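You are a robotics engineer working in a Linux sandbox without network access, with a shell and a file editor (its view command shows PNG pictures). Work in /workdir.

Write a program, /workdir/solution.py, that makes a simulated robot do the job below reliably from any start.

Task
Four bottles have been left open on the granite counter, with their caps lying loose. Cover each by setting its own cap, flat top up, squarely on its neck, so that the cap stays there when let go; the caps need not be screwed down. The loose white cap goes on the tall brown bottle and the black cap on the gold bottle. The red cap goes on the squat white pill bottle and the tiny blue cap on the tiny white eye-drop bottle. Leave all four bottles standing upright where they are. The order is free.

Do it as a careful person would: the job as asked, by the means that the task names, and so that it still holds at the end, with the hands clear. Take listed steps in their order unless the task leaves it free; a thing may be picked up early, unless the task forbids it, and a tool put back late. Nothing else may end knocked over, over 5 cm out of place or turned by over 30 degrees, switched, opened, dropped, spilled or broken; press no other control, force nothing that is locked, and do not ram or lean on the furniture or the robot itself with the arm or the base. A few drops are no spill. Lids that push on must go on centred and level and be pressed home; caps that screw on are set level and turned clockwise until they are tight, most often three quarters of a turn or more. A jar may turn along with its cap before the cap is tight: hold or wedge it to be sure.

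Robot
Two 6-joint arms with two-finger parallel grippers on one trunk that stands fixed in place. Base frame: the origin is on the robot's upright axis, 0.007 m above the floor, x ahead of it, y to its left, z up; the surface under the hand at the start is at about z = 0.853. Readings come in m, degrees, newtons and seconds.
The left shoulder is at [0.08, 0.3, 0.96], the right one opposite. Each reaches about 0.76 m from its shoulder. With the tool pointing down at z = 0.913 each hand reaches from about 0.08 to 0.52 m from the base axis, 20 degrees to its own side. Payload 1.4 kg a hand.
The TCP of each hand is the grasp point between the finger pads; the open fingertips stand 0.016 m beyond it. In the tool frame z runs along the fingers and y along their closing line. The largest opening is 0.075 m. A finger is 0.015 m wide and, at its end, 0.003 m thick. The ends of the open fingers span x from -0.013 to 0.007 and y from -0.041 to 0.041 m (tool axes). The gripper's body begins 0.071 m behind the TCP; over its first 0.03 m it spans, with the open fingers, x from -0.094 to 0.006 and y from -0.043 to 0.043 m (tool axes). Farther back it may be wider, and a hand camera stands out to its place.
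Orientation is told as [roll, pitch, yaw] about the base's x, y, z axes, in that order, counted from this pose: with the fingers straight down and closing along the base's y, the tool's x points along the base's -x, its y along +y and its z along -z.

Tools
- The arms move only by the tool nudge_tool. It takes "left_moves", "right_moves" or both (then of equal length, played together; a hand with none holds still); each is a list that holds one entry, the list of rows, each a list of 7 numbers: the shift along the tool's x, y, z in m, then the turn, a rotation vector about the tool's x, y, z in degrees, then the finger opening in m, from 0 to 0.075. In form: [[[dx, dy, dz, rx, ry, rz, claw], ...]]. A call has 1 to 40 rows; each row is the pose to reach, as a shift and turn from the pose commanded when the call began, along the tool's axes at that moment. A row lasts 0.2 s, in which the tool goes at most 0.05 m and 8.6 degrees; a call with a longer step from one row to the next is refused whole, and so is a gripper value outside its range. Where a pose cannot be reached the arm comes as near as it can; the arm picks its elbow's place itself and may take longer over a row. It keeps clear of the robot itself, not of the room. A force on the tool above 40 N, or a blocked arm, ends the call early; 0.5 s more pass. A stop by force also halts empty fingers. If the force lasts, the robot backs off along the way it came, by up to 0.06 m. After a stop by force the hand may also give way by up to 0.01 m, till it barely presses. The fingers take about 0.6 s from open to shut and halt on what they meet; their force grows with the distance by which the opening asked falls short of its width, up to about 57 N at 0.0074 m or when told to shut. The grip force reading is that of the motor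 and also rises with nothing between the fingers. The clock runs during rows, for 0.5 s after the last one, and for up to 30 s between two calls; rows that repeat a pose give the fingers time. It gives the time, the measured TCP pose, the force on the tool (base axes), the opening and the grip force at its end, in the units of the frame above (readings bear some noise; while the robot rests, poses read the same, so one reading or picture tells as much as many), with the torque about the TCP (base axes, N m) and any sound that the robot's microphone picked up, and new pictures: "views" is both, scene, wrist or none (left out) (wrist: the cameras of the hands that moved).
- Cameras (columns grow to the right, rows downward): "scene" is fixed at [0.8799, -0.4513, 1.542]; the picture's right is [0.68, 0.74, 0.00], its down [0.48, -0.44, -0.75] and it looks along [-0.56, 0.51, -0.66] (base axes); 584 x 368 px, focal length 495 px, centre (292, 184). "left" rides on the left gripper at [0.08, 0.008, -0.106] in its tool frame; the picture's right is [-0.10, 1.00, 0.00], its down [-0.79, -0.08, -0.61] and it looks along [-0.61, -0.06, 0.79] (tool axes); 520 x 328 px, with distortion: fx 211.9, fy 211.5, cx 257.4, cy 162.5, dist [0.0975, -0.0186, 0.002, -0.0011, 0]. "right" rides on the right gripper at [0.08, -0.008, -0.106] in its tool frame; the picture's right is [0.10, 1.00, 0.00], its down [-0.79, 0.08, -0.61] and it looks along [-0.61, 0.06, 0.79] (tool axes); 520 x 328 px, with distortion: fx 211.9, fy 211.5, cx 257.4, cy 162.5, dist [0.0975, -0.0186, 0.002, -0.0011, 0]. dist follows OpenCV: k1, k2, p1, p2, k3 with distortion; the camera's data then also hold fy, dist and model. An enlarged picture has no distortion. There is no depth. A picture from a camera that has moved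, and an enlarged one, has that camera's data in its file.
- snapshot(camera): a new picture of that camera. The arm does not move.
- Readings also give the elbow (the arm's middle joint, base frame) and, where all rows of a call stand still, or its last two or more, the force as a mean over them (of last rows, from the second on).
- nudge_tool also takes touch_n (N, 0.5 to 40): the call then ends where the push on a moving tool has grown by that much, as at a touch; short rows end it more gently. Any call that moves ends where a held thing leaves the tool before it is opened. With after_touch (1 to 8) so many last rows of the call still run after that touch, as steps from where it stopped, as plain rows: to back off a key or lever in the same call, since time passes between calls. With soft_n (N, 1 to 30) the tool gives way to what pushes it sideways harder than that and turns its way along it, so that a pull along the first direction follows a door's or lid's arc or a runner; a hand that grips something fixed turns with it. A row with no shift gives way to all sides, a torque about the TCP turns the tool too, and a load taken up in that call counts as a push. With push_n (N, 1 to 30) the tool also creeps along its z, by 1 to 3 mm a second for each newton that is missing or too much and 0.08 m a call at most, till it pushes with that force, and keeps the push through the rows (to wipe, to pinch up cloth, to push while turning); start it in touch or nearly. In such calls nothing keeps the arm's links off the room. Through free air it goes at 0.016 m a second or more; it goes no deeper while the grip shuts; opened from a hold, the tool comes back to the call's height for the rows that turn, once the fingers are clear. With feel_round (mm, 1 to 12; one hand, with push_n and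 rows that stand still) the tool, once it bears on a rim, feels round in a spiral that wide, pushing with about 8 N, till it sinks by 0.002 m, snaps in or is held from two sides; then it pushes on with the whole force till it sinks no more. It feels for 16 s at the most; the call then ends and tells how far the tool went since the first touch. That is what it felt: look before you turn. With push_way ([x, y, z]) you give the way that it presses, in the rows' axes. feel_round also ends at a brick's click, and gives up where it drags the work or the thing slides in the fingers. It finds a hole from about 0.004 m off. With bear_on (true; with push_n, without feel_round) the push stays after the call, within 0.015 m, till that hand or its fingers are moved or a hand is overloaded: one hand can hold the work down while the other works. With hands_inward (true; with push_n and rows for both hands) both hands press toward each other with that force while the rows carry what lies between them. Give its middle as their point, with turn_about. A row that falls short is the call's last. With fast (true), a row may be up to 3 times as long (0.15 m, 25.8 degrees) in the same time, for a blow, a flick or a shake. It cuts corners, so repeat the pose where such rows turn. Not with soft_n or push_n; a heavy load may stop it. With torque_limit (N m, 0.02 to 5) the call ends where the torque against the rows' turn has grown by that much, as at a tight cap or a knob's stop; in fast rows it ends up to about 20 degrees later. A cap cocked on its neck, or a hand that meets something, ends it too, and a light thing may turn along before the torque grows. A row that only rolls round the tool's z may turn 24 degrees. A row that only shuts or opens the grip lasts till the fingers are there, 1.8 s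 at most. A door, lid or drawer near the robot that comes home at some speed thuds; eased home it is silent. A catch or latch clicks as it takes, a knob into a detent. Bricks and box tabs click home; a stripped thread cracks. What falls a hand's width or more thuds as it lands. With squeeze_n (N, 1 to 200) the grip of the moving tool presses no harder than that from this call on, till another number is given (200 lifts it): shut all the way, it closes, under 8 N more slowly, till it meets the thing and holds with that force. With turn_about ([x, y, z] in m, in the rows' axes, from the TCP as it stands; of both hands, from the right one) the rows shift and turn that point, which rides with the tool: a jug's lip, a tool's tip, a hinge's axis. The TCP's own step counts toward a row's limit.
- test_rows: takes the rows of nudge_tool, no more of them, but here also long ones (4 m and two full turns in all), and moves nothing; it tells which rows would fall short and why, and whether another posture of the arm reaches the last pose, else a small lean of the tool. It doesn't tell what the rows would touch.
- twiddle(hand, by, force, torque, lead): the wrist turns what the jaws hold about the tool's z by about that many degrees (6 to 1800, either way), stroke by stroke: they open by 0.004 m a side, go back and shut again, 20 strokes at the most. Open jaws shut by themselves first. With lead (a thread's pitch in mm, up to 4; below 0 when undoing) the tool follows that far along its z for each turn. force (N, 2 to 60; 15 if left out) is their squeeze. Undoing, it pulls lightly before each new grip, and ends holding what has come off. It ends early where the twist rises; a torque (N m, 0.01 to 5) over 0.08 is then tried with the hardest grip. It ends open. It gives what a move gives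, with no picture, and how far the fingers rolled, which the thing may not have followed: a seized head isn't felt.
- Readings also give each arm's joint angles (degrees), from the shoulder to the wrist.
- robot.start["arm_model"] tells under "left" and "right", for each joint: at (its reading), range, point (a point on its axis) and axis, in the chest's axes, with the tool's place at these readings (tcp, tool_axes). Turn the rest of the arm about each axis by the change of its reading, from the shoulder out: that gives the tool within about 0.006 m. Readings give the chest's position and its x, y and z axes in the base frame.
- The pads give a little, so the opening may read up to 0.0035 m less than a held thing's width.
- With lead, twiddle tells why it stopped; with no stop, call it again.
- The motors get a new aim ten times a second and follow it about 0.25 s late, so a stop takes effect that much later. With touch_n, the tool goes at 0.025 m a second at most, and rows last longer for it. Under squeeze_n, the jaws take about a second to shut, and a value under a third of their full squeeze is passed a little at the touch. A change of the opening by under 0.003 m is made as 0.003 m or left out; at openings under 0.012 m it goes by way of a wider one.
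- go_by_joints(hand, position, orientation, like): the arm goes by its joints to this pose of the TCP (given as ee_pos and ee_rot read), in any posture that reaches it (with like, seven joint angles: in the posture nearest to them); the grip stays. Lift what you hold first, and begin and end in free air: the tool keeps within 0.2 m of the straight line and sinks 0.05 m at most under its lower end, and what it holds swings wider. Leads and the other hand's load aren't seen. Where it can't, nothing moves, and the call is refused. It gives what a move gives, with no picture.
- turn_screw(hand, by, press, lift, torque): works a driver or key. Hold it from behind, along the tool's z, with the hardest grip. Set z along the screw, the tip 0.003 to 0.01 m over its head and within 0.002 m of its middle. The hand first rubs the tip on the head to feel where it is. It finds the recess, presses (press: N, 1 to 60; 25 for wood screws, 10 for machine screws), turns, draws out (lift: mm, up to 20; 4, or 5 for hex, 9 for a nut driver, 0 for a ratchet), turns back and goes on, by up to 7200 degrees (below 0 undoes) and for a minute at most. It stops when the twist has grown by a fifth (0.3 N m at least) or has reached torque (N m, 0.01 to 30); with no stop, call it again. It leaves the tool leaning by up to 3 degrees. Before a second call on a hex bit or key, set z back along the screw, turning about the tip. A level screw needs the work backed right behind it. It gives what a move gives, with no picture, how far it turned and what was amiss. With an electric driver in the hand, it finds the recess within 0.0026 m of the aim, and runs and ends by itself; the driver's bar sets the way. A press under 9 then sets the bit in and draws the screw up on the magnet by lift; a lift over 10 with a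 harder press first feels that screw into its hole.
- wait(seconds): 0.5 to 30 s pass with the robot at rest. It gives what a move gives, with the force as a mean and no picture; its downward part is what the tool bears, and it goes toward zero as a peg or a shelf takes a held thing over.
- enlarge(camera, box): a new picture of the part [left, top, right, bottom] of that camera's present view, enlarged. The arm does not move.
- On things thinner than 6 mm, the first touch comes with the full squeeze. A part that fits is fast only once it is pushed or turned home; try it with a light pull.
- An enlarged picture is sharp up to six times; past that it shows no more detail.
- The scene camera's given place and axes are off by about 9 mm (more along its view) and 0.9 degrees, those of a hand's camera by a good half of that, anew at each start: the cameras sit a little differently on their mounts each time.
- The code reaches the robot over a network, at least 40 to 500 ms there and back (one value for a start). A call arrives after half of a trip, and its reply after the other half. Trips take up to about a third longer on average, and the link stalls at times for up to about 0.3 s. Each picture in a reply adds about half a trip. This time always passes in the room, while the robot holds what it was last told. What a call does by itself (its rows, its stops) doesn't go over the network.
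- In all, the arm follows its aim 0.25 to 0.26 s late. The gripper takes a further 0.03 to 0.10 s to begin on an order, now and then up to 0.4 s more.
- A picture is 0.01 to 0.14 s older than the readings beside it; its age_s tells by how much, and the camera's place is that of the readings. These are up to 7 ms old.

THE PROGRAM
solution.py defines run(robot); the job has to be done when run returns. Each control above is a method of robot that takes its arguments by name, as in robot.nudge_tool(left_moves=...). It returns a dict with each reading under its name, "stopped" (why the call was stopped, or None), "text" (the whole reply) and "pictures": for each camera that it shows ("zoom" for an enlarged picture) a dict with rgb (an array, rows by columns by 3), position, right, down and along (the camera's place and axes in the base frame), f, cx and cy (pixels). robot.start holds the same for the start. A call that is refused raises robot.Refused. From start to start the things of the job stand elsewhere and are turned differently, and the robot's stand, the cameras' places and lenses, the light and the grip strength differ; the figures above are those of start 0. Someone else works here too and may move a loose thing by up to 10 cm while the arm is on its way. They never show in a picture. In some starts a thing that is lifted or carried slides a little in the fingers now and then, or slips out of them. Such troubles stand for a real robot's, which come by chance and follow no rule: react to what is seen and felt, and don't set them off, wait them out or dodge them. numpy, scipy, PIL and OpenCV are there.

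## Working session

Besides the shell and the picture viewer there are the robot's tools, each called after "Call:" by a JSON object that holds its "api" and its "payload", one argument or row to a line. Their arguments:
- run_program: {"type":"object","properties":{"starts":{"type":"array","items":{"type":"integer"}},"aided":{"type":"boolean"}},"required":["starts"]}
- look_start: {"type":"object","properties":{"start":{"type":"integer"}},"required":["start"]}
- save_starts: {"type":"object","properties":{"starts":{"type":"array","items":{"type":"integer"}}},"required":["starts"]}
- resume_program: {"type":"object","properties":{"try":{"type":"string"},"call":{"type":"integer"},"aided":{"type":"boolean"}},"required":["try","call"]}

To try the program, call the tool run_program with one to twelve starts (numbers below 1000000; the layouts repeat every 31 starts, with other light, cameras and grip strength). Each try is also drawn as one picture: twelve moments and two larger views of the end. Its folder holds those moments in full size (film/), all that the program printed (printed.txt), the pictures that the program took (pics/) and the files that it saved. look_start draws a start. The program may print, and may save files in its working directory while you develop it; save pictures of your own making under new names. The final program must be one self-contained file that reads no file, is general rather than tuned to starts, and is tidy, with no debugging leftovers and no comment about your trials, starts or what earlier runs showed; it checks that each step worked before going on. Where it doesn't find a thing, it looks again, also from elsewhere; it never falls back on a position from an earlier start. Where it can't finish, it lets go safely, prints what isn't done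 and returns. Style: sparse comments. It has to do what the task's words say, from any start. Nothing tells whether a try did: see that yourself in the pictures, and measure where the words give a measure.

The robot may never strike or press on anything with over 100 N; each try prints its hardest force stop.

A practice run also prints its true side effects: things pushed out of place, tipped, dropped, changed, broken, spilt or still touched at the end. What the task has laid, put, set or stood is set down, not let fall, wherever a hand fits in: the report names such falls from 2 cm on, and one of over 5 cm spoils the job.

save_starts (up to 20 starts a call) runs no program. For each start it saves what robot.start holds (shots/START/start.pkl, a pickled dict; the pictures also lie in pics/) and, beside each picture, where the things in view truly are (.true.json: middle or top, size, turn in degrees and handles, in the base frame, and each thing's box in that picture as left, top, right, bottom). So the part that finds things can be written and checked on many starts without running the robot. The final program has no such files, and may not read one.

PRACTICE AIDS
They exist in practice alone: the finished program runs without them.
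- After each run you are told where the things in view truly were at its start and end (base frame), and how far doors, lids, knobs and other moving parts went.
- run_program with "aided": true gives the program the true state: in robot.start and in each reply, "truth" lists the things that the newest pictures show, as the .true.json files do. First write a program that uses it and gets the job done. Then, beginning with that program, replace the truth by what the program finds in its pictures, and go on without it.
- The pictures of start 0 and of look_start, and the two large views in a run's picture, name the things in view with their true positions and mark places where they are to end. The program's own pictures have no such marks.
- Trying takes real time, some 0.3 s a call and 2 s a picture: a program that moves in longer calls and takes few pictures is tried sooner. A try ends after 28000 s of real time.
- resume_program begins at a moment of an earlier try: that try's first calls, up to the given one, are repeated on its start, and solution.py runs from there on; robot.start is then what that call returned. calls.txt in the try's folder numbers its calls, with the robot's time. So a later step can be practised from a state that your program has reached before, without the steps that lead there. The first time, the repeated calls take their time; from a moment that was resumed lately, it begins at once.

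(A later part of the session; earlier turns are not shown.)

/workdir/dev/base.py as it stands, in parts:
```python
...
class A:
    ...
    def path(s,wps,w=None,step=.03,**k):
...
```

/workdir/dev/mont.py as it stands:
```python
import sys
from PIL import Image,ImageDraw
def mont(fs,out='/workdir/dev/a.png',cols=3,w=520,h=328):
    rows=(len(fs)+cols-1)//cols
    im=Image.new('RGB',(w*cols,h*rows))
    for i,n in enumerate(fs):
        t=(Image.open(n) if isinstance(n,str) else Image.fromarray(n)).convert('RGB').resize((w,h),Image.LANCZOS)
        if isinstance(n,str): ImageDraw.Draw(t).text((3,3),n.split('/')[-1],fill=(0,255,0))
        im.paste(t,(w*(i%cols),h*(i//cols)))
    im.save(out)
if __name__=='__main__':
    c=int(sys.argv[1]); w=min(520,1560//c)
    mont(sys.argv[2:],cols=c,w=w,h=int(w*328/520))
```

Call:
{"api": "run_program", "payload": {
  "starts": [1,3,6,8,10,14,16,19,21,27,35,38],
  "aided": true
}}

```text
start 1: the program ran to its end; ended at 8 s after 25 calls; force stops 0; side effects: none; picture: runs/007_start1/film.png
truly, at the start (base frame, m): eye drops cap middle [0.532, 0.188, 0.876], turned -5.0 degrees; eye drops middle [0.586, 0.064, 0.897], turned -122.0 degrees; pain relief cap middle [0.519, 0.028, 0.876], turned -5.0 degrees; pain relief middle [0.682, 0.156, 0.904], turned 118.0 degrees; fish oil cap middle [0.496, -0.13, 0.876], turned -5.0 degrees; fish oil middle [0.585, -0.164, 0.919], turned -179.0 degrees; peroxide cap middle [0.501, -0.311, 0.876], turned -5.0 degrees; peroxide middle [0.665, -0.27, 0.942], turned -78.0 degrees; makeup brush middle [0.729, -0.35, 0.879], turned 80.0 degrees; third oak chest top drawer middle [0.679, -0.432, 0.759], slid to 0.0 (shut 0.0, open 0.42); first oak chest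 top drawer middle [0.746, 0.375, 0.759], slid to 0.0 (shut 0.0, open 0.42); calcium tablet middle [0.7, -0.55, 0.875], turned -5.0 degrees; pill dish middle [0.713, -0.54, 0.873], turned -5.0 degrees; toothbrush middle [0.759, 0.139, 0.878], turned 83.0 degrees; ring dish middle [0.75, -0.091, 0.878], turned -5.0 degrees; calcium tablet middle [0.724, -0.552, 0.875], turned 35.0 degrees
truly, at the end (base frame, m): eye drops cap middle [0.532, 0.188, 0.876], turned -5.0 degrees; eye drops middle [0.586, 0.064, 0.897], turned -122.0 degrees; pain relief cap middle [0.519, 0.028, 0.876], turned -5.0 degrees; pain relief middle [0.682, 0.156, 0.904], turned 118.0 degrees; fish oil cap middle [0.496, -0.13, 0.876], turned -5.0 degrees; fish oil middle [0.585, -0.164, 0.919], turned -179.0 degrees; peroxide cap middle [0.501, -0.311, 0.876], turned -5.0 degrees; peroxide middle [0.665, -0.27, 0.942], turned -78.0 degrees
truly, parts that move: third oak chest top drawer slides from 0 (shut) to 420 (open) mm: 0 at the start, 0 to 0 on the way, 0 at the end; first oak chest top drawer slides from 0 (shut) to 420 (open) mm: 0 at the start, 0 to 0 on the way, 0 at the end; blue tuesday lid turns from 0 (shut) to 115 (open) degrees: -0 at the start, -0 to -0 on the way, -0 at the end; third oak chest third drawer slides from 0 (shut) to 420 (open) mm: 0 at the start, 0 to 0 on the way, 0 at the end

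start 3: the program ran to its end; ended at 11 s after 25 calls; force stops 0; side effects: none; picture: runs/007_start3/film.png
truly, at the start (base frame, m): eye drops cap middle [0.488, 0.259, 0.876], turned -2.0 degrees; eye drops middle [0.664, 0.201, 0.897], turned -112.0 degrees; pain relief cap middle [0.482, 0.099, 0.876], turned -2.0 degrees; pain relief middle [0.652, 0.11, 0.905], turned 1.0 degrees; fish oil cap middle [0.466, -0.061, 0.876], turned -2.0 degrees; fish oil middle [0.47, 0.005, 0.92], turned 160.0 degrees; peroxide cap middle [0.479, -0.241, 0.876], turned -2.0 degrees; peroxide middle [0.544, -0.115, 0.942], turned -116.0 degrees; toothbrush middle [0.717, 0.22, 0.878], turned 86.0 degrees; night guard middle [0.728, 0.361, 0.873], turned 18.0 degrees; first oak chest top drawer middle [0.693, 0.456, 0.76], slid to 0.0 (shut 0.0, open 0.42); third oak chest top drawer middle [0.663, -0.354, 0.76], slid to 0.0 (shut 0.0, open 0.42); gold ring middle [0.722, 0.09, 0.871], turned -2.0 degrees; second oak cupboard drawer middle [0.676, 0.051, 0.745], slid to 0.0 (shut 0.0, open 0.42); electric toothbrush middle [0.747, 0.509, 0.971], turned -92.0 degrees; yellow sponge middle [0.808, 0.262, 0.884]
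truly, at the end (base frame, m): eye drops cap middle [0.488, 0.259, 0.876], turned -2.0 degrees; eye drops middle [0.664, 0.201, 0.897], turned -112.0 degrees; pain relief cap middle [0.482, 0.099, 0.876], turned -2.0 degrees; pain relief middle [0.652, 0.11, 0.905], turned 1.0 degrees; fish oil cap middle [0.466, -0.061, 0.876], turned -2.0 degrees; fish oil middle [0.47, 0.005, 0.92], turned 160.0 degrees; peroxide cap middle [0.479, -0.241, 0.876], turned -2.0 degrees; peroxide middle [0.544, -0.115, 0.942], turned -116.0 degrees
truly, parts that move: first oak chest top drawer slides from 0 (shut) to 420 (open) mm: 0 at the start, 0 to 0 on the way, 0 at the end; third oak chest top drawer slides from 0 (shut) to 420 (open) mm: 0 at the start, 0 to 0 on the way, 0 at the end; second oak cupboard drawer slides from 0 (shut) to 420 (open) mm: 0 at the start, 0 to 0 on the way, 0 at the end

start 6: the program ran to its end; ended at 17 s after 25 calls; force stops 0; side effects: none; picture: runs/007_start6/film.png
truly, at the start (base frame, m): eye drops cap middle [0.493, 0.296, 0.864], turned 5.0 degrees; eye drops middle [0.544, 0.414, 0.885], turned -92.0 degrees; pain relief cap middle [0.508, 0.137, 0.864], turned 5.0 degrees; pain relief middle [0.478, 0.193, 0.892], turned -142.0 degrees; fish oil cap middle [0.513, -0.024, 0.864], turned 5.0 degrees; fish oil middle [0.512, 0.069, 0.907], turned 67.0 degrees; peroxide cap middle [0.55, -0.201, 0.864], turned 5.0 degrees; peroxide middle [0.619, -0.091, 0.93], turned -36.0 degrees; hand soap middle [0.431, 0.879, 0.907], turned -85.0 degrees; third oak chest top drawer middle [0.746, -0.289, 0.747], slid to 0.0 (shut 0.0, open 0.42); makeup brush middle [0.781, -0.2, 0.867], turned 90.0 degrees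; pill dish middle [0.798, -0.389, 0.861], turned 5.0 degrees; first oak chest top drawer middle [0.671, 0.518, 0.747], slid to 0.0 (shut 0.0, open 0.42); electric toothbrush middle [0.718, 0.578, 0.959], turned -85.0 degrees
truly, at the end (base frame, m): eye drops cap middle [0.493, 0.296, 0.864], turned 5.0 degrees; eye drops middle [0.544, 0.414, 0.885], turned -92.0 degrees; pain relief cap middle [0.508, 0.137, 0.864], turned 5.0 degrees; pain relief middle [0.478, 0.193, 0.892], turned -142.0 degrees; fish oil cap middle [0.513, -0.024, 0.864], turned 5.0 degrees; fish oil middle [0.512, 0.069, 0.907], turned 67.0 degrees; peroxide cap middle [0.55, -0.201, 0.864], turned 5.0 degrees; peroxide middle [0.619, -0.091, 0.93], turned -36.0 degrees
truly, parts that move: third oak chest top drawer slides from 0 (shut) to 420 (open) mm: 0 at the start, 0 to 0 on the way, 0 at the end; first oak chest top drawer slides from 0 (shut) to 420 (open) mm: 0 at the start, 0 to 0 on the way, 0 at the end

start 8: the program ran to its end; ended at 14 s after 25 calls; force stops 0; side effects: none; picture: runs/007_start8/film.png
truly, at the start (base frame, m): eye drops cap middle [0.498, 0.178, 0.86], turned -4.0 degrees; eye drops middle [0.669, 0.048, 0.881], turned 114.0 degrees; pain relief cap middle [0.486, 0.018, 0.86], turned -4.0 degrees; pain relief middle [0.513, 0.084, 0.889], turned 53.0 degrees; fish oil cap middle [0.464, -0.141, 0.86], turned -4.0 degrees; fish oil middle [0.584, -0.118, 0.904], turned 131.0 degrees; peroxide cap middle [0.471, -0.322, 0.86], turned -4.0 degrees; peroxide middle [0.584, -0.303, 0.926], turned -164.0 degrees; makeup brush middle [0.699, -0.359, 0.863], turned 81.0 degrees; third oak chest top drawer middle [0.65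, -0.441, 0.744], slid to 0.0 (shut 0.0, open 0.42); night guard middle [0.741, 0.271, 0.857], turned 16.0 degrees; first oak chest top drawer middle [0.71, 0.367, 0.744], slid to 0.0 (shut 0.0, open 0.42); calcium tablet middle [0.674, -0.535, 0.859], turned 76.0 degrees; toothbrush middle [0.725, 0.131, 0.862], turned 84.0 degrees; calcium tablet middle [0.672, -0.559, 0.859], turned -4.0 degrees; pill dish middle [0.685, -0.548, 0.857], turned -4.0 degrees
truly, at the end (base frame, m): eye drops cap middle [0.498, 0.178, 0.86], turned -4.0 degrees; eye drops middle [0.669, 0.048, 0.881], turned 114.0 degrees; pain relief cap middle [0.486, 0.018, 0.86], turned -4.0 degrees; pain relief middle [0.513, 0.084, 0.889], turned 53.0 degrees; fish oil cap middle [0.464, -0.141, 0.86], turned -4.0 degrees; fish oil middle [0.584, -0.118, 0.904], turned 131.0 degrees; peroxide cap middle [0.471, -0.322, 0.86], turned -4.0 degrees; peroxide middle [0.584, -0.303, 0.926], turned -164.0 degrees
truly, parts that move: third oak chest top drawer slides from 0 (shut) to 420 (open) mm: 0 at the start, 0 to 0 on the way, 0 at the end; first oak chest top drawer slides from 0 (shut) to 420 (open) mm: 0 at the start, 0 to 0 on the way, 0 at the end; blue sunday lid turns from 0 (shut) to 115 (open) degrees: -0 at the start, -0 to -0 on the way, -0 at the end

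start 10: the program ran to its end; ended at 9 s after 25 calls; force stops 0; side effects: none; picture: runs/007_start10/film.png
truly, at the start (base frame, m): eye drops cap middle [0.512, 0.178, 0.858], turned -5.0 degrees; eye drops middle [0.457, 0.164, 0.879], turned -120.0 degrees; pain relief cap middle [0.498, 0.018, 0.858], turned -5.0 degrees; pain relief middle [0.552, -0.036, 0.887], turned 29.0 degrees; fish oil cap middle [0.473, -0.14, 0.858], turned -5.0 degrees; fish oil middle [0.622, -0.235, 0.902], turned -10.0 degrees; peroxide cap middle [0.476, -0.321, 0.858], turned -5.0 degrees; peroxide middle [0.599, -0.149, 0.925], turned -95.0 degrees; makeup brush middle [0.703, -0.362, 0.861], turned 80.0 degrees; third oak chest top drawer middle [0.653, -0.443, 0.742], slid to 0.0 (shut 0.0, open 0.42); night guard middle [0.758, 0.266, 0.855], turned 15.0 degrees; first oak chest top drawer middle [0.728, 0.363, 0.742], slid to 0.0 (shut 0.0, open 0.42); calcium tablet middle [0.675, -0.538, 0.857], turned 75.0 degrees; toothbrush middle [0.739, 0.127, 0.86], turned 83.0 degrees; calcium tablet middle [0.673, -0.562, 0.857], turned -5.0 degrees; pill dish middle [0.686, -0.551, 0.855], turned -5.0 degrees
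truly, at the end (base frame, m): eye drops cap middle [0.512, 0.178, 0.858], turned -5.0 degrees; eye drops middle [0.457, 0.164, 0.879], turned -120.0 degrees; pain relief cap middle [0.498, 0.018, 0.858], turned -5.0 degrees; pain relief middle [0.552, -0.036, 0.887], turned 29.0 degrees; fish oil cap middle [0.473, -0.14, 0.858], turned -5.0 degrees; fish oil middle [0.622, -0.235, 0.902], turned -10.0 degrees; peroxide cap middle [0.476, -0.321, 0.858], turned -5.0 degrees; peroxide middle [0.599, -0.149, 0.925], turned -95.0 degrees
truly, parts that move: third oak chest top drawer slides from 0 (shut) to 420 (open) mm: 0 at the start, 0 to 0 on the way, 0 at the end; first oak chest top drawer slides from 0 (shut) to 420 (open) mm: 0 at the start, 0 to 0 on the way, 0 at the end; blue monday lid turns from 0 (shut) to 115 (open) degrees: -0 at the start, -0 to -0 on the way, -0 at the end

start 14: the program ran to its end; ended at 13 s after 25 calls; force stops 0; side effects: none; picture: runs/007_start14/film.png
truly, at the start (base frame, m): eye drops cap middle [0.529, 0.174, 0.86], turned -6.0 degrees; eye drops middle [0.649, 0.045, 0.881], turned -46.0 degrees; pain relief cap middle [0.512, 0.015, 0.86], turned -6.0 degrees; pain relief middle [0.648, -0.042, 0.888], turned 102.0 degrees; fish oil cap middle [0.485, -0.143, 0.86], turned -6.0 degrees; fish oil middle [0.645, -0.205, 0.903], turned 127.0 degrees; peroxide cap middle [0.486, -0.324, 0.86], turned -6.0 degrees; peroxide middle [0.591, -0.298, 0.926], turned -22.0 degrees; makeup brush middle [0.712, -0.369, 0.863], turned 79.0 degrees; third oak chest top drawer middle [0.66, -0.449, 0.743], slid to 0.0 (shut 0.0, open 0.42); calcium tablet middle [0.681, -0.544, 0.859], turned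 74.0 degrees; first oak chest top drawer middle [0.747, 0.356, 0.743], slid to 0.0 (shut 0.0, open 0.42); calcium tablet middle [0.678, -0.568, 0.859], turned -6.0 degrees; pill dish middle [0.692, -0.558, 0.857], turned -6.0 degrees; calcium tablet middle [0.705, -0.547, 0.859], turned 114.0 degrees; ring dish middle [0.74, -0.11, 0.862], turned -6.0 degrees
truly, at the end (base frame, m): eye drops cap middle [0.529, 0.174, 0.86], turned -6.0 degrees; eye drops middle [0.649, 0.045, 0.881], turned -46.0 degrees; pain relief cap middle [0.512, 0.015, 0.86], turned -6.0 degrees; pain relief middle [0.648, -0.042, 0.888], turned 102.0 degrees; fish oil cap middle [0.485, -0.143, 0.86], turned -6.0 degrees; fish oil middle [0.645, -0.205, 0.903], turned 127.0 degrees; peroxide cap middle [0.486, -0.324, 0.86], turned -6.0 degrees; peroxide middle [0.591, -0.298, 0.926], turned -22.0 degrees
truly, parts that move: third oak chest top drawer slides from 0 (shut) to 420 (open) mm: 0 at the start, 0 to 0 on the way, 0 at the end; first oak chest top drawer slides from 0 (shut) to 420 (open) mm: 0 at the start, 0 to 0 on the way, 0 at the end; blue sunday lid turns from 0 (shut) to 115 (open) degrees: -0 at the start, -0 to -0 on the way, -0 at the end

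start 16: the program ran to its end; ended at 10 s after 25 calls; force stops 0; side effects: none; picture: runs/007_start16/film.png
truly, at the start (base frame, m): eye drops cap middle [0.459, 0.305, 0.872], turned 4.0 degrees; eye drops middle [0.475, 0.403, 0.893], turned 149.0 degrees; pain relief cap middle [0.47, 0.145, 0.872], turned 4.0 degrees; pain relief middle [0.571, 0.196, 0.9], turned -49.0 degrees; fish oil cap middle [0.47, -0.015, 0.872], turned 4.0 degrees; fish oil middle [0.464, 0.073, 0.915], turned -40.0 degrees; peroxide cap middle [0.502, -0.193, 0.872], turned 4.0 degrees; peroxide middle [0.452, -0.091, 0.938], turned -73.0 degrees; third oak chest top drawer middle [0.696, -0.286, 0.755], slid to 0.0 (shut 0.0, open 0.42); makeup brush middle [0.733, -0.198, 0.875], turned 89.0 degrees; pill dish middle [0.746, -0.388, 0.869], turned 4.0 degrees; first oak chest top drawer middle [0.643, 0.522, 0.755], slid to 0.0 (shut 0.0, open 0.42); third oak chest third drawer middle [0.692, -0.287, 0.602], slid to 0.0 (shut 0.0, open 0.42); blue thursday lid middle [0.816, -0.283, 0.89], turned to -0.0 degrees (shut 0.0, open 115.0); blue wednesday lid middle [0.814, -0.253, 0.89], turned to -0.0 degrees (shut 0.0, open 115.0); comb middle [0.745, -0.538, 0.866], turned 96.0 degrees
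truly, at the end (base frame, m): eye drops cap middle [0.459, 0.305, 0.872], turned 4.0 degrees; eye drops middle [0.475, 0.403, 0.893], turned 149.0 degrees; pain relief cap middle [0.47, 0.145, 0.872], turned 4.0 degrees; pain relief middle [0.571, 0.196, 0.9], turned -49.0 degrees; fish oil cap middle [0.47, -0.015, 0.872], turned 4.0 degrees; fish oil middle [0.464, 0.073, 0.915], turned -40.0 degrees; peroxide cap middle [0.502, -0.193, 0.872], turned 4.0 degrees; peroxide middle [0.452, -0.091, 0.938], turned -73.0 degrees
truly, parts that move: third oak chest top drawer slides from 0 (shut) to 420 (open) mm: 0 at the start, 0 to 0 on the way, 0 at the end; first oak chest top drawer slides from 0 (shut) to 420 (open) mm: 0 at the start, 0 to 0 on the way, 0 at the end; third oak chest third drawer slides from 0 (shut) to 420 (open) mm: 0 at the start, 0 to 0 on the way, 0 at the end; blue thursday lid turns from 0 (shut) to 115 (open) degrees: -0 at the start, -0 to -0 on the way, -0 at the end; blue wednesday lid turns from 0 (shut) to 115 (open) degrees: -0 at the start, -0 to -0 on the way, -0 at the end; blue friday lid turns from 0 (shut) to 115 (open) degrees: -0 at the start, -0 to -0 on the way, -0 at the end

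start 19: the program ran to its end; ended at 10 s after 25 calls; force stops 0; side effects: none; picture: runs/007_start19/film.png
truly, at the start (base frame, m): eye drops cap middle [0.538, 0.205, 0.87], turned -4.0 degrees; eye drops middle [0.722, 0.11, 0.891], turned 172.0 degrees; pain relief cap middle [0.527, 0.046, 0.87], turned -4.0 degrees; pain relief middle [0.586, 0.112, 0.899], turned -104.0 degrees; fish oil cap middle [0.506, -0.113, 0.87], turned -4.0 degrees; fish oil middle [0.652, -0.124, 0.914], turned -72.0 degrees; peroxide cap middle [0.514, -0.294, 0.87], turned -4.0 degrees; peroxide middle [0.475, -0.209, 0.936], turned 91.0 degrees; first oak chest top drawer middle [0.748, 0.396, 0.754], slid to 0.0 (shut 0.0, open 0.42); toothbrush middle [0.765, 0.16, 0.872], turned 84.0 degrees; third oak chest top drawer middle [0.694, -0.412, 0.754], slid to 0.0 (shut 0.0, open 0.42); makeup brush middle [0.742, -0.33, 0.873], turned 81.0 degrees
truly, at the end (base frame, m): eye drops cap middle [0.538, 0.205, 0.87], turned -4.0 degrees; eye drops middle [0.722, 0.11, 0.891], turned 172.0 degrees; pain relief cap middle [0.527, 0.046, 0.87], turned -4.0 degrees; pain relief middle [0.586, 0.112, 0.899], turned -104.0 degrees; fish oil cap middle [0.506, -0.113, 0.87], turned -4.0 degrees; fish oil middle [0.652, -0.124, 0.914], turned -72.0 degrees; peroxide cap middle [0.514, -0.294, 0.87], turned -4.0 degrees; peroxide middle [0.475, -0.209, 0.936], turned 91.0 degrees
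truly, parts that move: first oak chest top drawer slides from 0 (shut) to 420 (open) mm: 0 at the start, 0 to 0 on the way, 0 at the end; third oak chest top drawer slides from 0 (shut) to 420 (open) mm: 0 at the start, 0 to 0 on the way, 0 at the end

start 21: the program ran to its end; ended at 13 s after 25 calls; force stops 0; side effects: none; picture: runs/007_start21/film.png
truly, at the start (base frame, m): eye drops cap middle [0.488, 0.305, 0.872], turned 4.0 degrees; eye drops middle [0.49, 0.244, 0.893], turned 100.0 degrees; pain relief cap middle [0.498, 0.146, 0.872], turned 4.0 degrees; pain relief middle [0.637, 0.17, 0.9], turned 98.0 degrees; fish oil cap middle [0.498, -0.015, 0.872], turned 4.0 degrees; fish oil middle [0.601, 0.081, 0.915], turned -103.0 degrees; peroxide cap middle [0.53, -0.193, 0.872], turned 4.0 degrees; peroxide middle [0.676, -0.18, 0.938], turned -93.0 degrees; third oak chest top drawer middle [0.723, -0.286, 0.755], slid to 0.0 (shut 0.0, open 0.42); makeup brush middle [0.76, -0.198, 0.875], turned 89.0 degrees; pill dish middle [0.773, -0.388, 0.869], turned 4.0 degrees; first oak chest top drawer middle [0.672, 0.522, 0.755], slid to 0.0 (shut 0.0, open 0.42); third oak chest third drawer middle [0.72, -0.287, 0.602], slid to 0.0 (shut 0.0, open 0.42); comb middle [0.772, -0.538, 0.866], turned 96.0 degrees; blue thursday lid middle [0.843, -0.283, 0.889], turned to -0.0 degrees (shut 0.0, open 115.0); blue wednesday lid middle [0.841, -0.253, 0.889], turned to -0.0 degrees (shut 0.0, open 115.0)
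truly, at the end (base frame, m): eye drops cap middle [0.488, 0.305, 0.872], turned 4.0 degrees; eye drops middle [0.49, 0.244, 0.893], turned 100.0 degrees; pain relief cap middle [0.498, 0.146, 0.872], turned 4.0 degrees; pain relief middle [0.637, 0.17, 0.9], turned 98.0 degrees; fish oil cap middle [0.498, -0.015, 0.872], turned 4.0 degrees; fish oil middle [0.601, 0.081, 0.915], turned -103.0 degrees; peroxide cap middle [0.53, -0.193, 0.872], turned 4.0 degrees; peroxide middle [0.676, -0.18, 0.938], turned -93.0 degrees
truly, parts that move: third oak chest top drawer slides from 0 (shut) to 420 (open) mm: 0 at the start, 0 to 0 on the way, 0 at the end; first oak chest top drawer slides from 0 (shut) to 420 (open) mm: 0 at the start, 0 to 0 on the way, 0 at the end; third oak chest third drawer slides from 0 (shut) to 420 (open) mm: 0 at the start, 0 to 0 on the way, 0 at the end; blue thursday lid turns from 0 (shut) to 115 (open) degrees: -0 at the start, -0 to -0 on the way, -0 at the end; blue wednesday lid turns from 0 (shut) to 115 (open) degrees: -0 at the start, -0 to -0 on the way, -0 at the end; blue friday lid turns from 0 (shut) to 115 (open) degrees: -0 at the start, -0 to -0 on the way, -0 at the end

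start 27: the program ran to its end; ended at 11 s after 25 calls; force stops 0; side effects: none; picture: runs/007_start27/film.png
truly, at the start (base frame, m): eye drops cap middle [0.535, 0.196, 0.866], turned -7.0 degrees; eye drops middle [0.651, 0.296, 0.887], turned -82.0 degrees; pain relief cap middle [0.516, 0.038, 0.866], turned -7.0 degrees; pain relief middle [0.685, 0.128, 0.895], turned 3.0 degrees; fish oil cap middle [0.488, -0.12, 0.866], turned -7.0 degrees; fish oil middle [0.613, -0.208, 0.91], turned -3.0 degrees; peroxide cap middle [0.487, -0.301, 0.866], turned -7.0 degrees; peroxide middle [0.615, -0.348, 0.932], turned -116.0 degrees; makeup brush middle [0.713, -0.348, 0.869], turned 78.0 degrees; third oak chest top drawer middle [0.661, -0.428, 0.75], slid to 0.0 (shut 0.0, open 0.42); calcium tablet middle [0.681, -0.523, 0.865], turned 73.0 degrees; calcium tablet middle [0.678, -0.547, 0.865], turned -7.0 degrees; pill dish middle [0.692, -0.536, 0.863], turned -7.0 degrees; calcium tablet middle [0.705, -0.526, 0.865], turned 113.0 degrees; night guard middle [0.782, 0.279, 0.863], turned 13.0 degrees; first oak chest top drawer middle [0.754, 0.377, 0.75], slid to 0.0 (shut 0.0, open 0.42)
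truly, at the end (base frame, m): eye drops cap middle [0.535, 0.196, 0.866], turned -7.0 degrees; eye drops middle [0.651, 0.296, 0.887], turned -82.0 degrees; pain relief cap middle [0.516, 0.038, 0.866], turned -7.0 degrees; pain relief middle [0.685, 0.128, 0.895], turned 3.0 degrees; fish oil cap middle [0.488, -0.12, 0.866], turned -7.0 degrees; fish oil middle [0.613, -0.208, 0.91], turned -3.0 degrees; peroxide cap middle [0.487, -0.301, 0.866], turned -7.0 degrees; peroxide middle [0.615, -0.348, 0.932], turned -116.0 degrees
truly, parts that move: third oak chest top drawer slides from 0 (shut) to 420 (open) mm: 0 at the start, 0 to 0 on the way, 0 at the end; first oak chest top drawer slides from 0 (shut) to 420 (open) mm: 0 at the start, 0 to 0 on the way, 0 at the end; blue monday lid turns from 0 (shut) to 115 (open) degrees: -0 at the start, -0 to -0 on the way, -0 at the end

start 35: the program ran to its end; ended at 8 s after 25 calls; force stops 0; side effects: none; picture: runs/007_start35/film.png
truly, at the start (base frame, m): eye drops cap middle [0.46, 0.312, 0.861], turned 6.0 degrees; eye drops middle [0.523, 0.325, 0.882], turned -17.0 degrees; pain relief cap middle [0.476, 0.153, 0.861], turned 6.0 degrees; pain relief middle [0.541, 0.109, 0.889], turned 59.0 degrees; fish oil cap middle [0.482, -0.007, 0.861], turned 6.0 degrees; fish oil middle [0.607, 0.007, 0.904], turned 170.0 degrees; peroxide cap middle [0.52, -0.184, 0.861], turned 6.0 degrees; peroxide middle [0.642, -0.111, 0.927], turned 8.0 degrees; hand soap pump middle [0.385, 0.893, 0.981], slid to -0.0 (shut 0.0, open 0.012); third oak chest top drawer middle [0.717, -0.27, 0.744], slid to 0.0 (shut 0.0, open 0.42); calcium tablet middle [0.757, -0.359, 0.86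], turned 86.0 degrees; first oak chest top drawer middle [0.635, 0.535, 0.744], slid to 0.0 (shut 0.0, open 0.42); makeup brush middle [0.751, -0.181, 0.864], turned 91.0 degrees; pill dish middle [0.77, -0.37, 0.858], turned 6.0 degrees; calcium tablet middle [0.781, -0.357, 0.86], turned 126.0 degrees; electric toothbrush middle [0.682, 0.596, 0.956], turned -84.0 degrees
truly, at the end (base frame, m): eye drops cap middle [0.46, 0.312, 0.861], turned 6.0 degrees; eye drops middle [0.523, 0.325, 0.882], turned -17.0 degrees; pain relief cap middle [0.476, 0.153, 0.861], turned 6.0 degrees; pain relief middle [0.541, 0.109, 0.889], turned 59.0 degrees; fish oil cap middle [0.482, -0.007, 0.861], turned 6.0 degrees; fish oil middle [0.607, 0.007, 0.904], turned 170.0 degrees; peroxide cap middle [0.52, -0.184, 0.861], turned 6.0 degrees; peroxide middle [0.642, -0.111, 0.927], turned 8.0 degrees
truly, parts that move: hand soap pump slides from 0 (shut) to 12 (open) mm: -0 at the start, -0 to -0 on the way, -0 at the end; third oak chest top drawer slides from 0 (shut) to 420 (open) mm: 0 at the start, 0 to 0 on the way, 0 at the end; first oak chest top drawer slides from 0 (shut) to 420 (open) mm: 0 at the start, 0 to 0 on the way, 0 at the end; third oak chest third drawer slides from 0 (shut) to 420 (open) mm: 0 at the start, 0 to 0 on the way, 0 at the end; blue thursday lid turns from 0 (shut) to 115 (open) degrees: -0 at the start, -0 to -0 on the way, -0 at the end

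start 38: the program ran to its end; ended at 11 s after 25 calls; force stops 0; side effects: none; picture: runs/007_start38/film.png
truly, at the start (base frame, m): eye drops cap middle [0.444, 0.306, 0.861], turned 5.0 degrees; eye drops middle [0.457, 0.366, 0.882], turned 44.0 degrees; pain relief cap middle [0.458, 0.147, 0.861], turned 5.0 degrees; pain relief middle [0.524, 0.146, 0.889], turned -48.0 degrees; fish oil cap middle [0.463, -0.013, 0.861], turned 5.0 degrees; fish oil middle [0.597, -0.014, 0.904], turned -6.0 degrees; peroxide cap middle [0.5, -0.191, 0.861], turned 5.0 degrees; peroxide middle [0.588, -0.133, 0.927], turned 3.0 degrees; toothbrush middle [0.675, 0.298, 0.863], turned 93.0 degrees; gold ring middle [0.697, 0.169, 0.856], turned 5.0 degrees; third oak chest top drawer middle [0.696, -0.278, 0.744], slid to 0.0 (shut 0.0, open 0.42); makeup brush middle [0.731, -0.189, 0.864], turned 90.0 degrees; second oak cupboard drawer middle [0.657, 0.125, 0.729], slid to 0.0 (shut 0.0, open 0.42); first oak chest top drawer middle [0.621, 0.528, 0.744], slid to 0.0 (shut 0.0, open 0.42); pill dish middle [0.748, -0.379, 0.858], turned 5.0 degrees; yellow sponge middle [0.761, 0.351, 0.868]
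truly, at the end (base frame, m): eye drops cap middle [0.444, 0.306, 0.861], turned 5.0 degrees; eye drops middle [0.457, 0.366, 0.882], turned 44.0 degrees; pain relief cap middle [0.458, 0.147, 0.861], turned 5.0 degrees; pain relief middle [0.524, 0.146, 0.889], turned -48.0 degrees; fish oil cap middle [0.463, -0.013, 0.861], turned 5.0 degrees; fish oil middle [0.597, -0.014, 0.904], turned -6.0 degrees; peroxide cap middle [0.5, -0.191, 0.861], turned 5.0 degrees; peroxide middle [0.588, -0.133, 0.927], turned 3.0 degrees
truly, parts that move: third oak chest top drawer slides from 0 (shut) to 420 (open) mm: 0 at the start, 0 to 0 on the way, 0 at the end; second oak cupboard drawer slides from 0 (shut) to 420 (open) mm: 0 at the start, 0 to 0 on the way, 0 at the end; first oak chest top drawer slides from 0 (shut) to 420 (open) mm: 0 at the start, 0 to 0 on the way, 0 at the end; blue thursday lid turns from 0 (shut) to 115 (open) degrees: -0 at the start, -0 to -0 on the way, -0 at the end; blue wednesday lid turns from 0 (shut) to 115 (open) degrees: -0 at the start, -0 to -0 on the way, -0 at the end; blue friday lid turns from 0 (shut) to 115 (open) degrees: -0 at the start, -0 to -0 on the way, -0 at the end; third oak chest third drawer slides from 0 (shut) to 420 (open) mm: 0 at the start, 0 to 0 on the way, 0 at the end; blue tuesday lid turns from 0 (shut) to 115 (open) degrees: -0 at the start, -0 to -0 on the way, -0 at the end
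```

```bash
cd /workdir; cat > dev/v1.py <<'E'
import sys,pickle,glob; sys.path.insert(0,'dev')
from mont import mont
o=[]
for s in (6,35):
    log=pickle.load(open(f'runs/007_start{s}/log.pkl','rb'))
    o.append(log[0]['pic']['rgb'])
    o+=[l['pic']['rgb'] for l in log if l['tag']=='tips']
    o+=[l['pic']['rgb'] for l in log if l['tag']=='tile' and l['cam']=='left'][:1]
for l in log[:10]: print(l['tag'],l['cam'],l['pic']['f'],l['pic']['cx'],l['pic']['cy'],l['pic']['rgb'].shape)
mont(o,cols=4,w=440,h=277)
E
python3 dev/v1.py
```

```text
full scene 505.5 292.0 184.0 (368, 584, 3)
tile scene 1011.1 584.0 368.0 (368, 584, 3)
tile scene 1011.1 584.0 0.0 (368, 584, 3)
tile scene 1011.1 0.0 368.0 (368, 584, 3)
tile scene 1011.1 0.0 0.0 (368, 584, 3)
tile left 440.5 501.4 324.3 (327, 520, 3)
tile left 443.1 502.8 -2.0 (327, 520, 3)
tile left 440.5 7.1 324.3 (327, 520, 3)
tile left 442.9 5.8 -1.9 (327, 520, 3)
tips left 848.1 261.2 213.4 (327, 520, 3)
```

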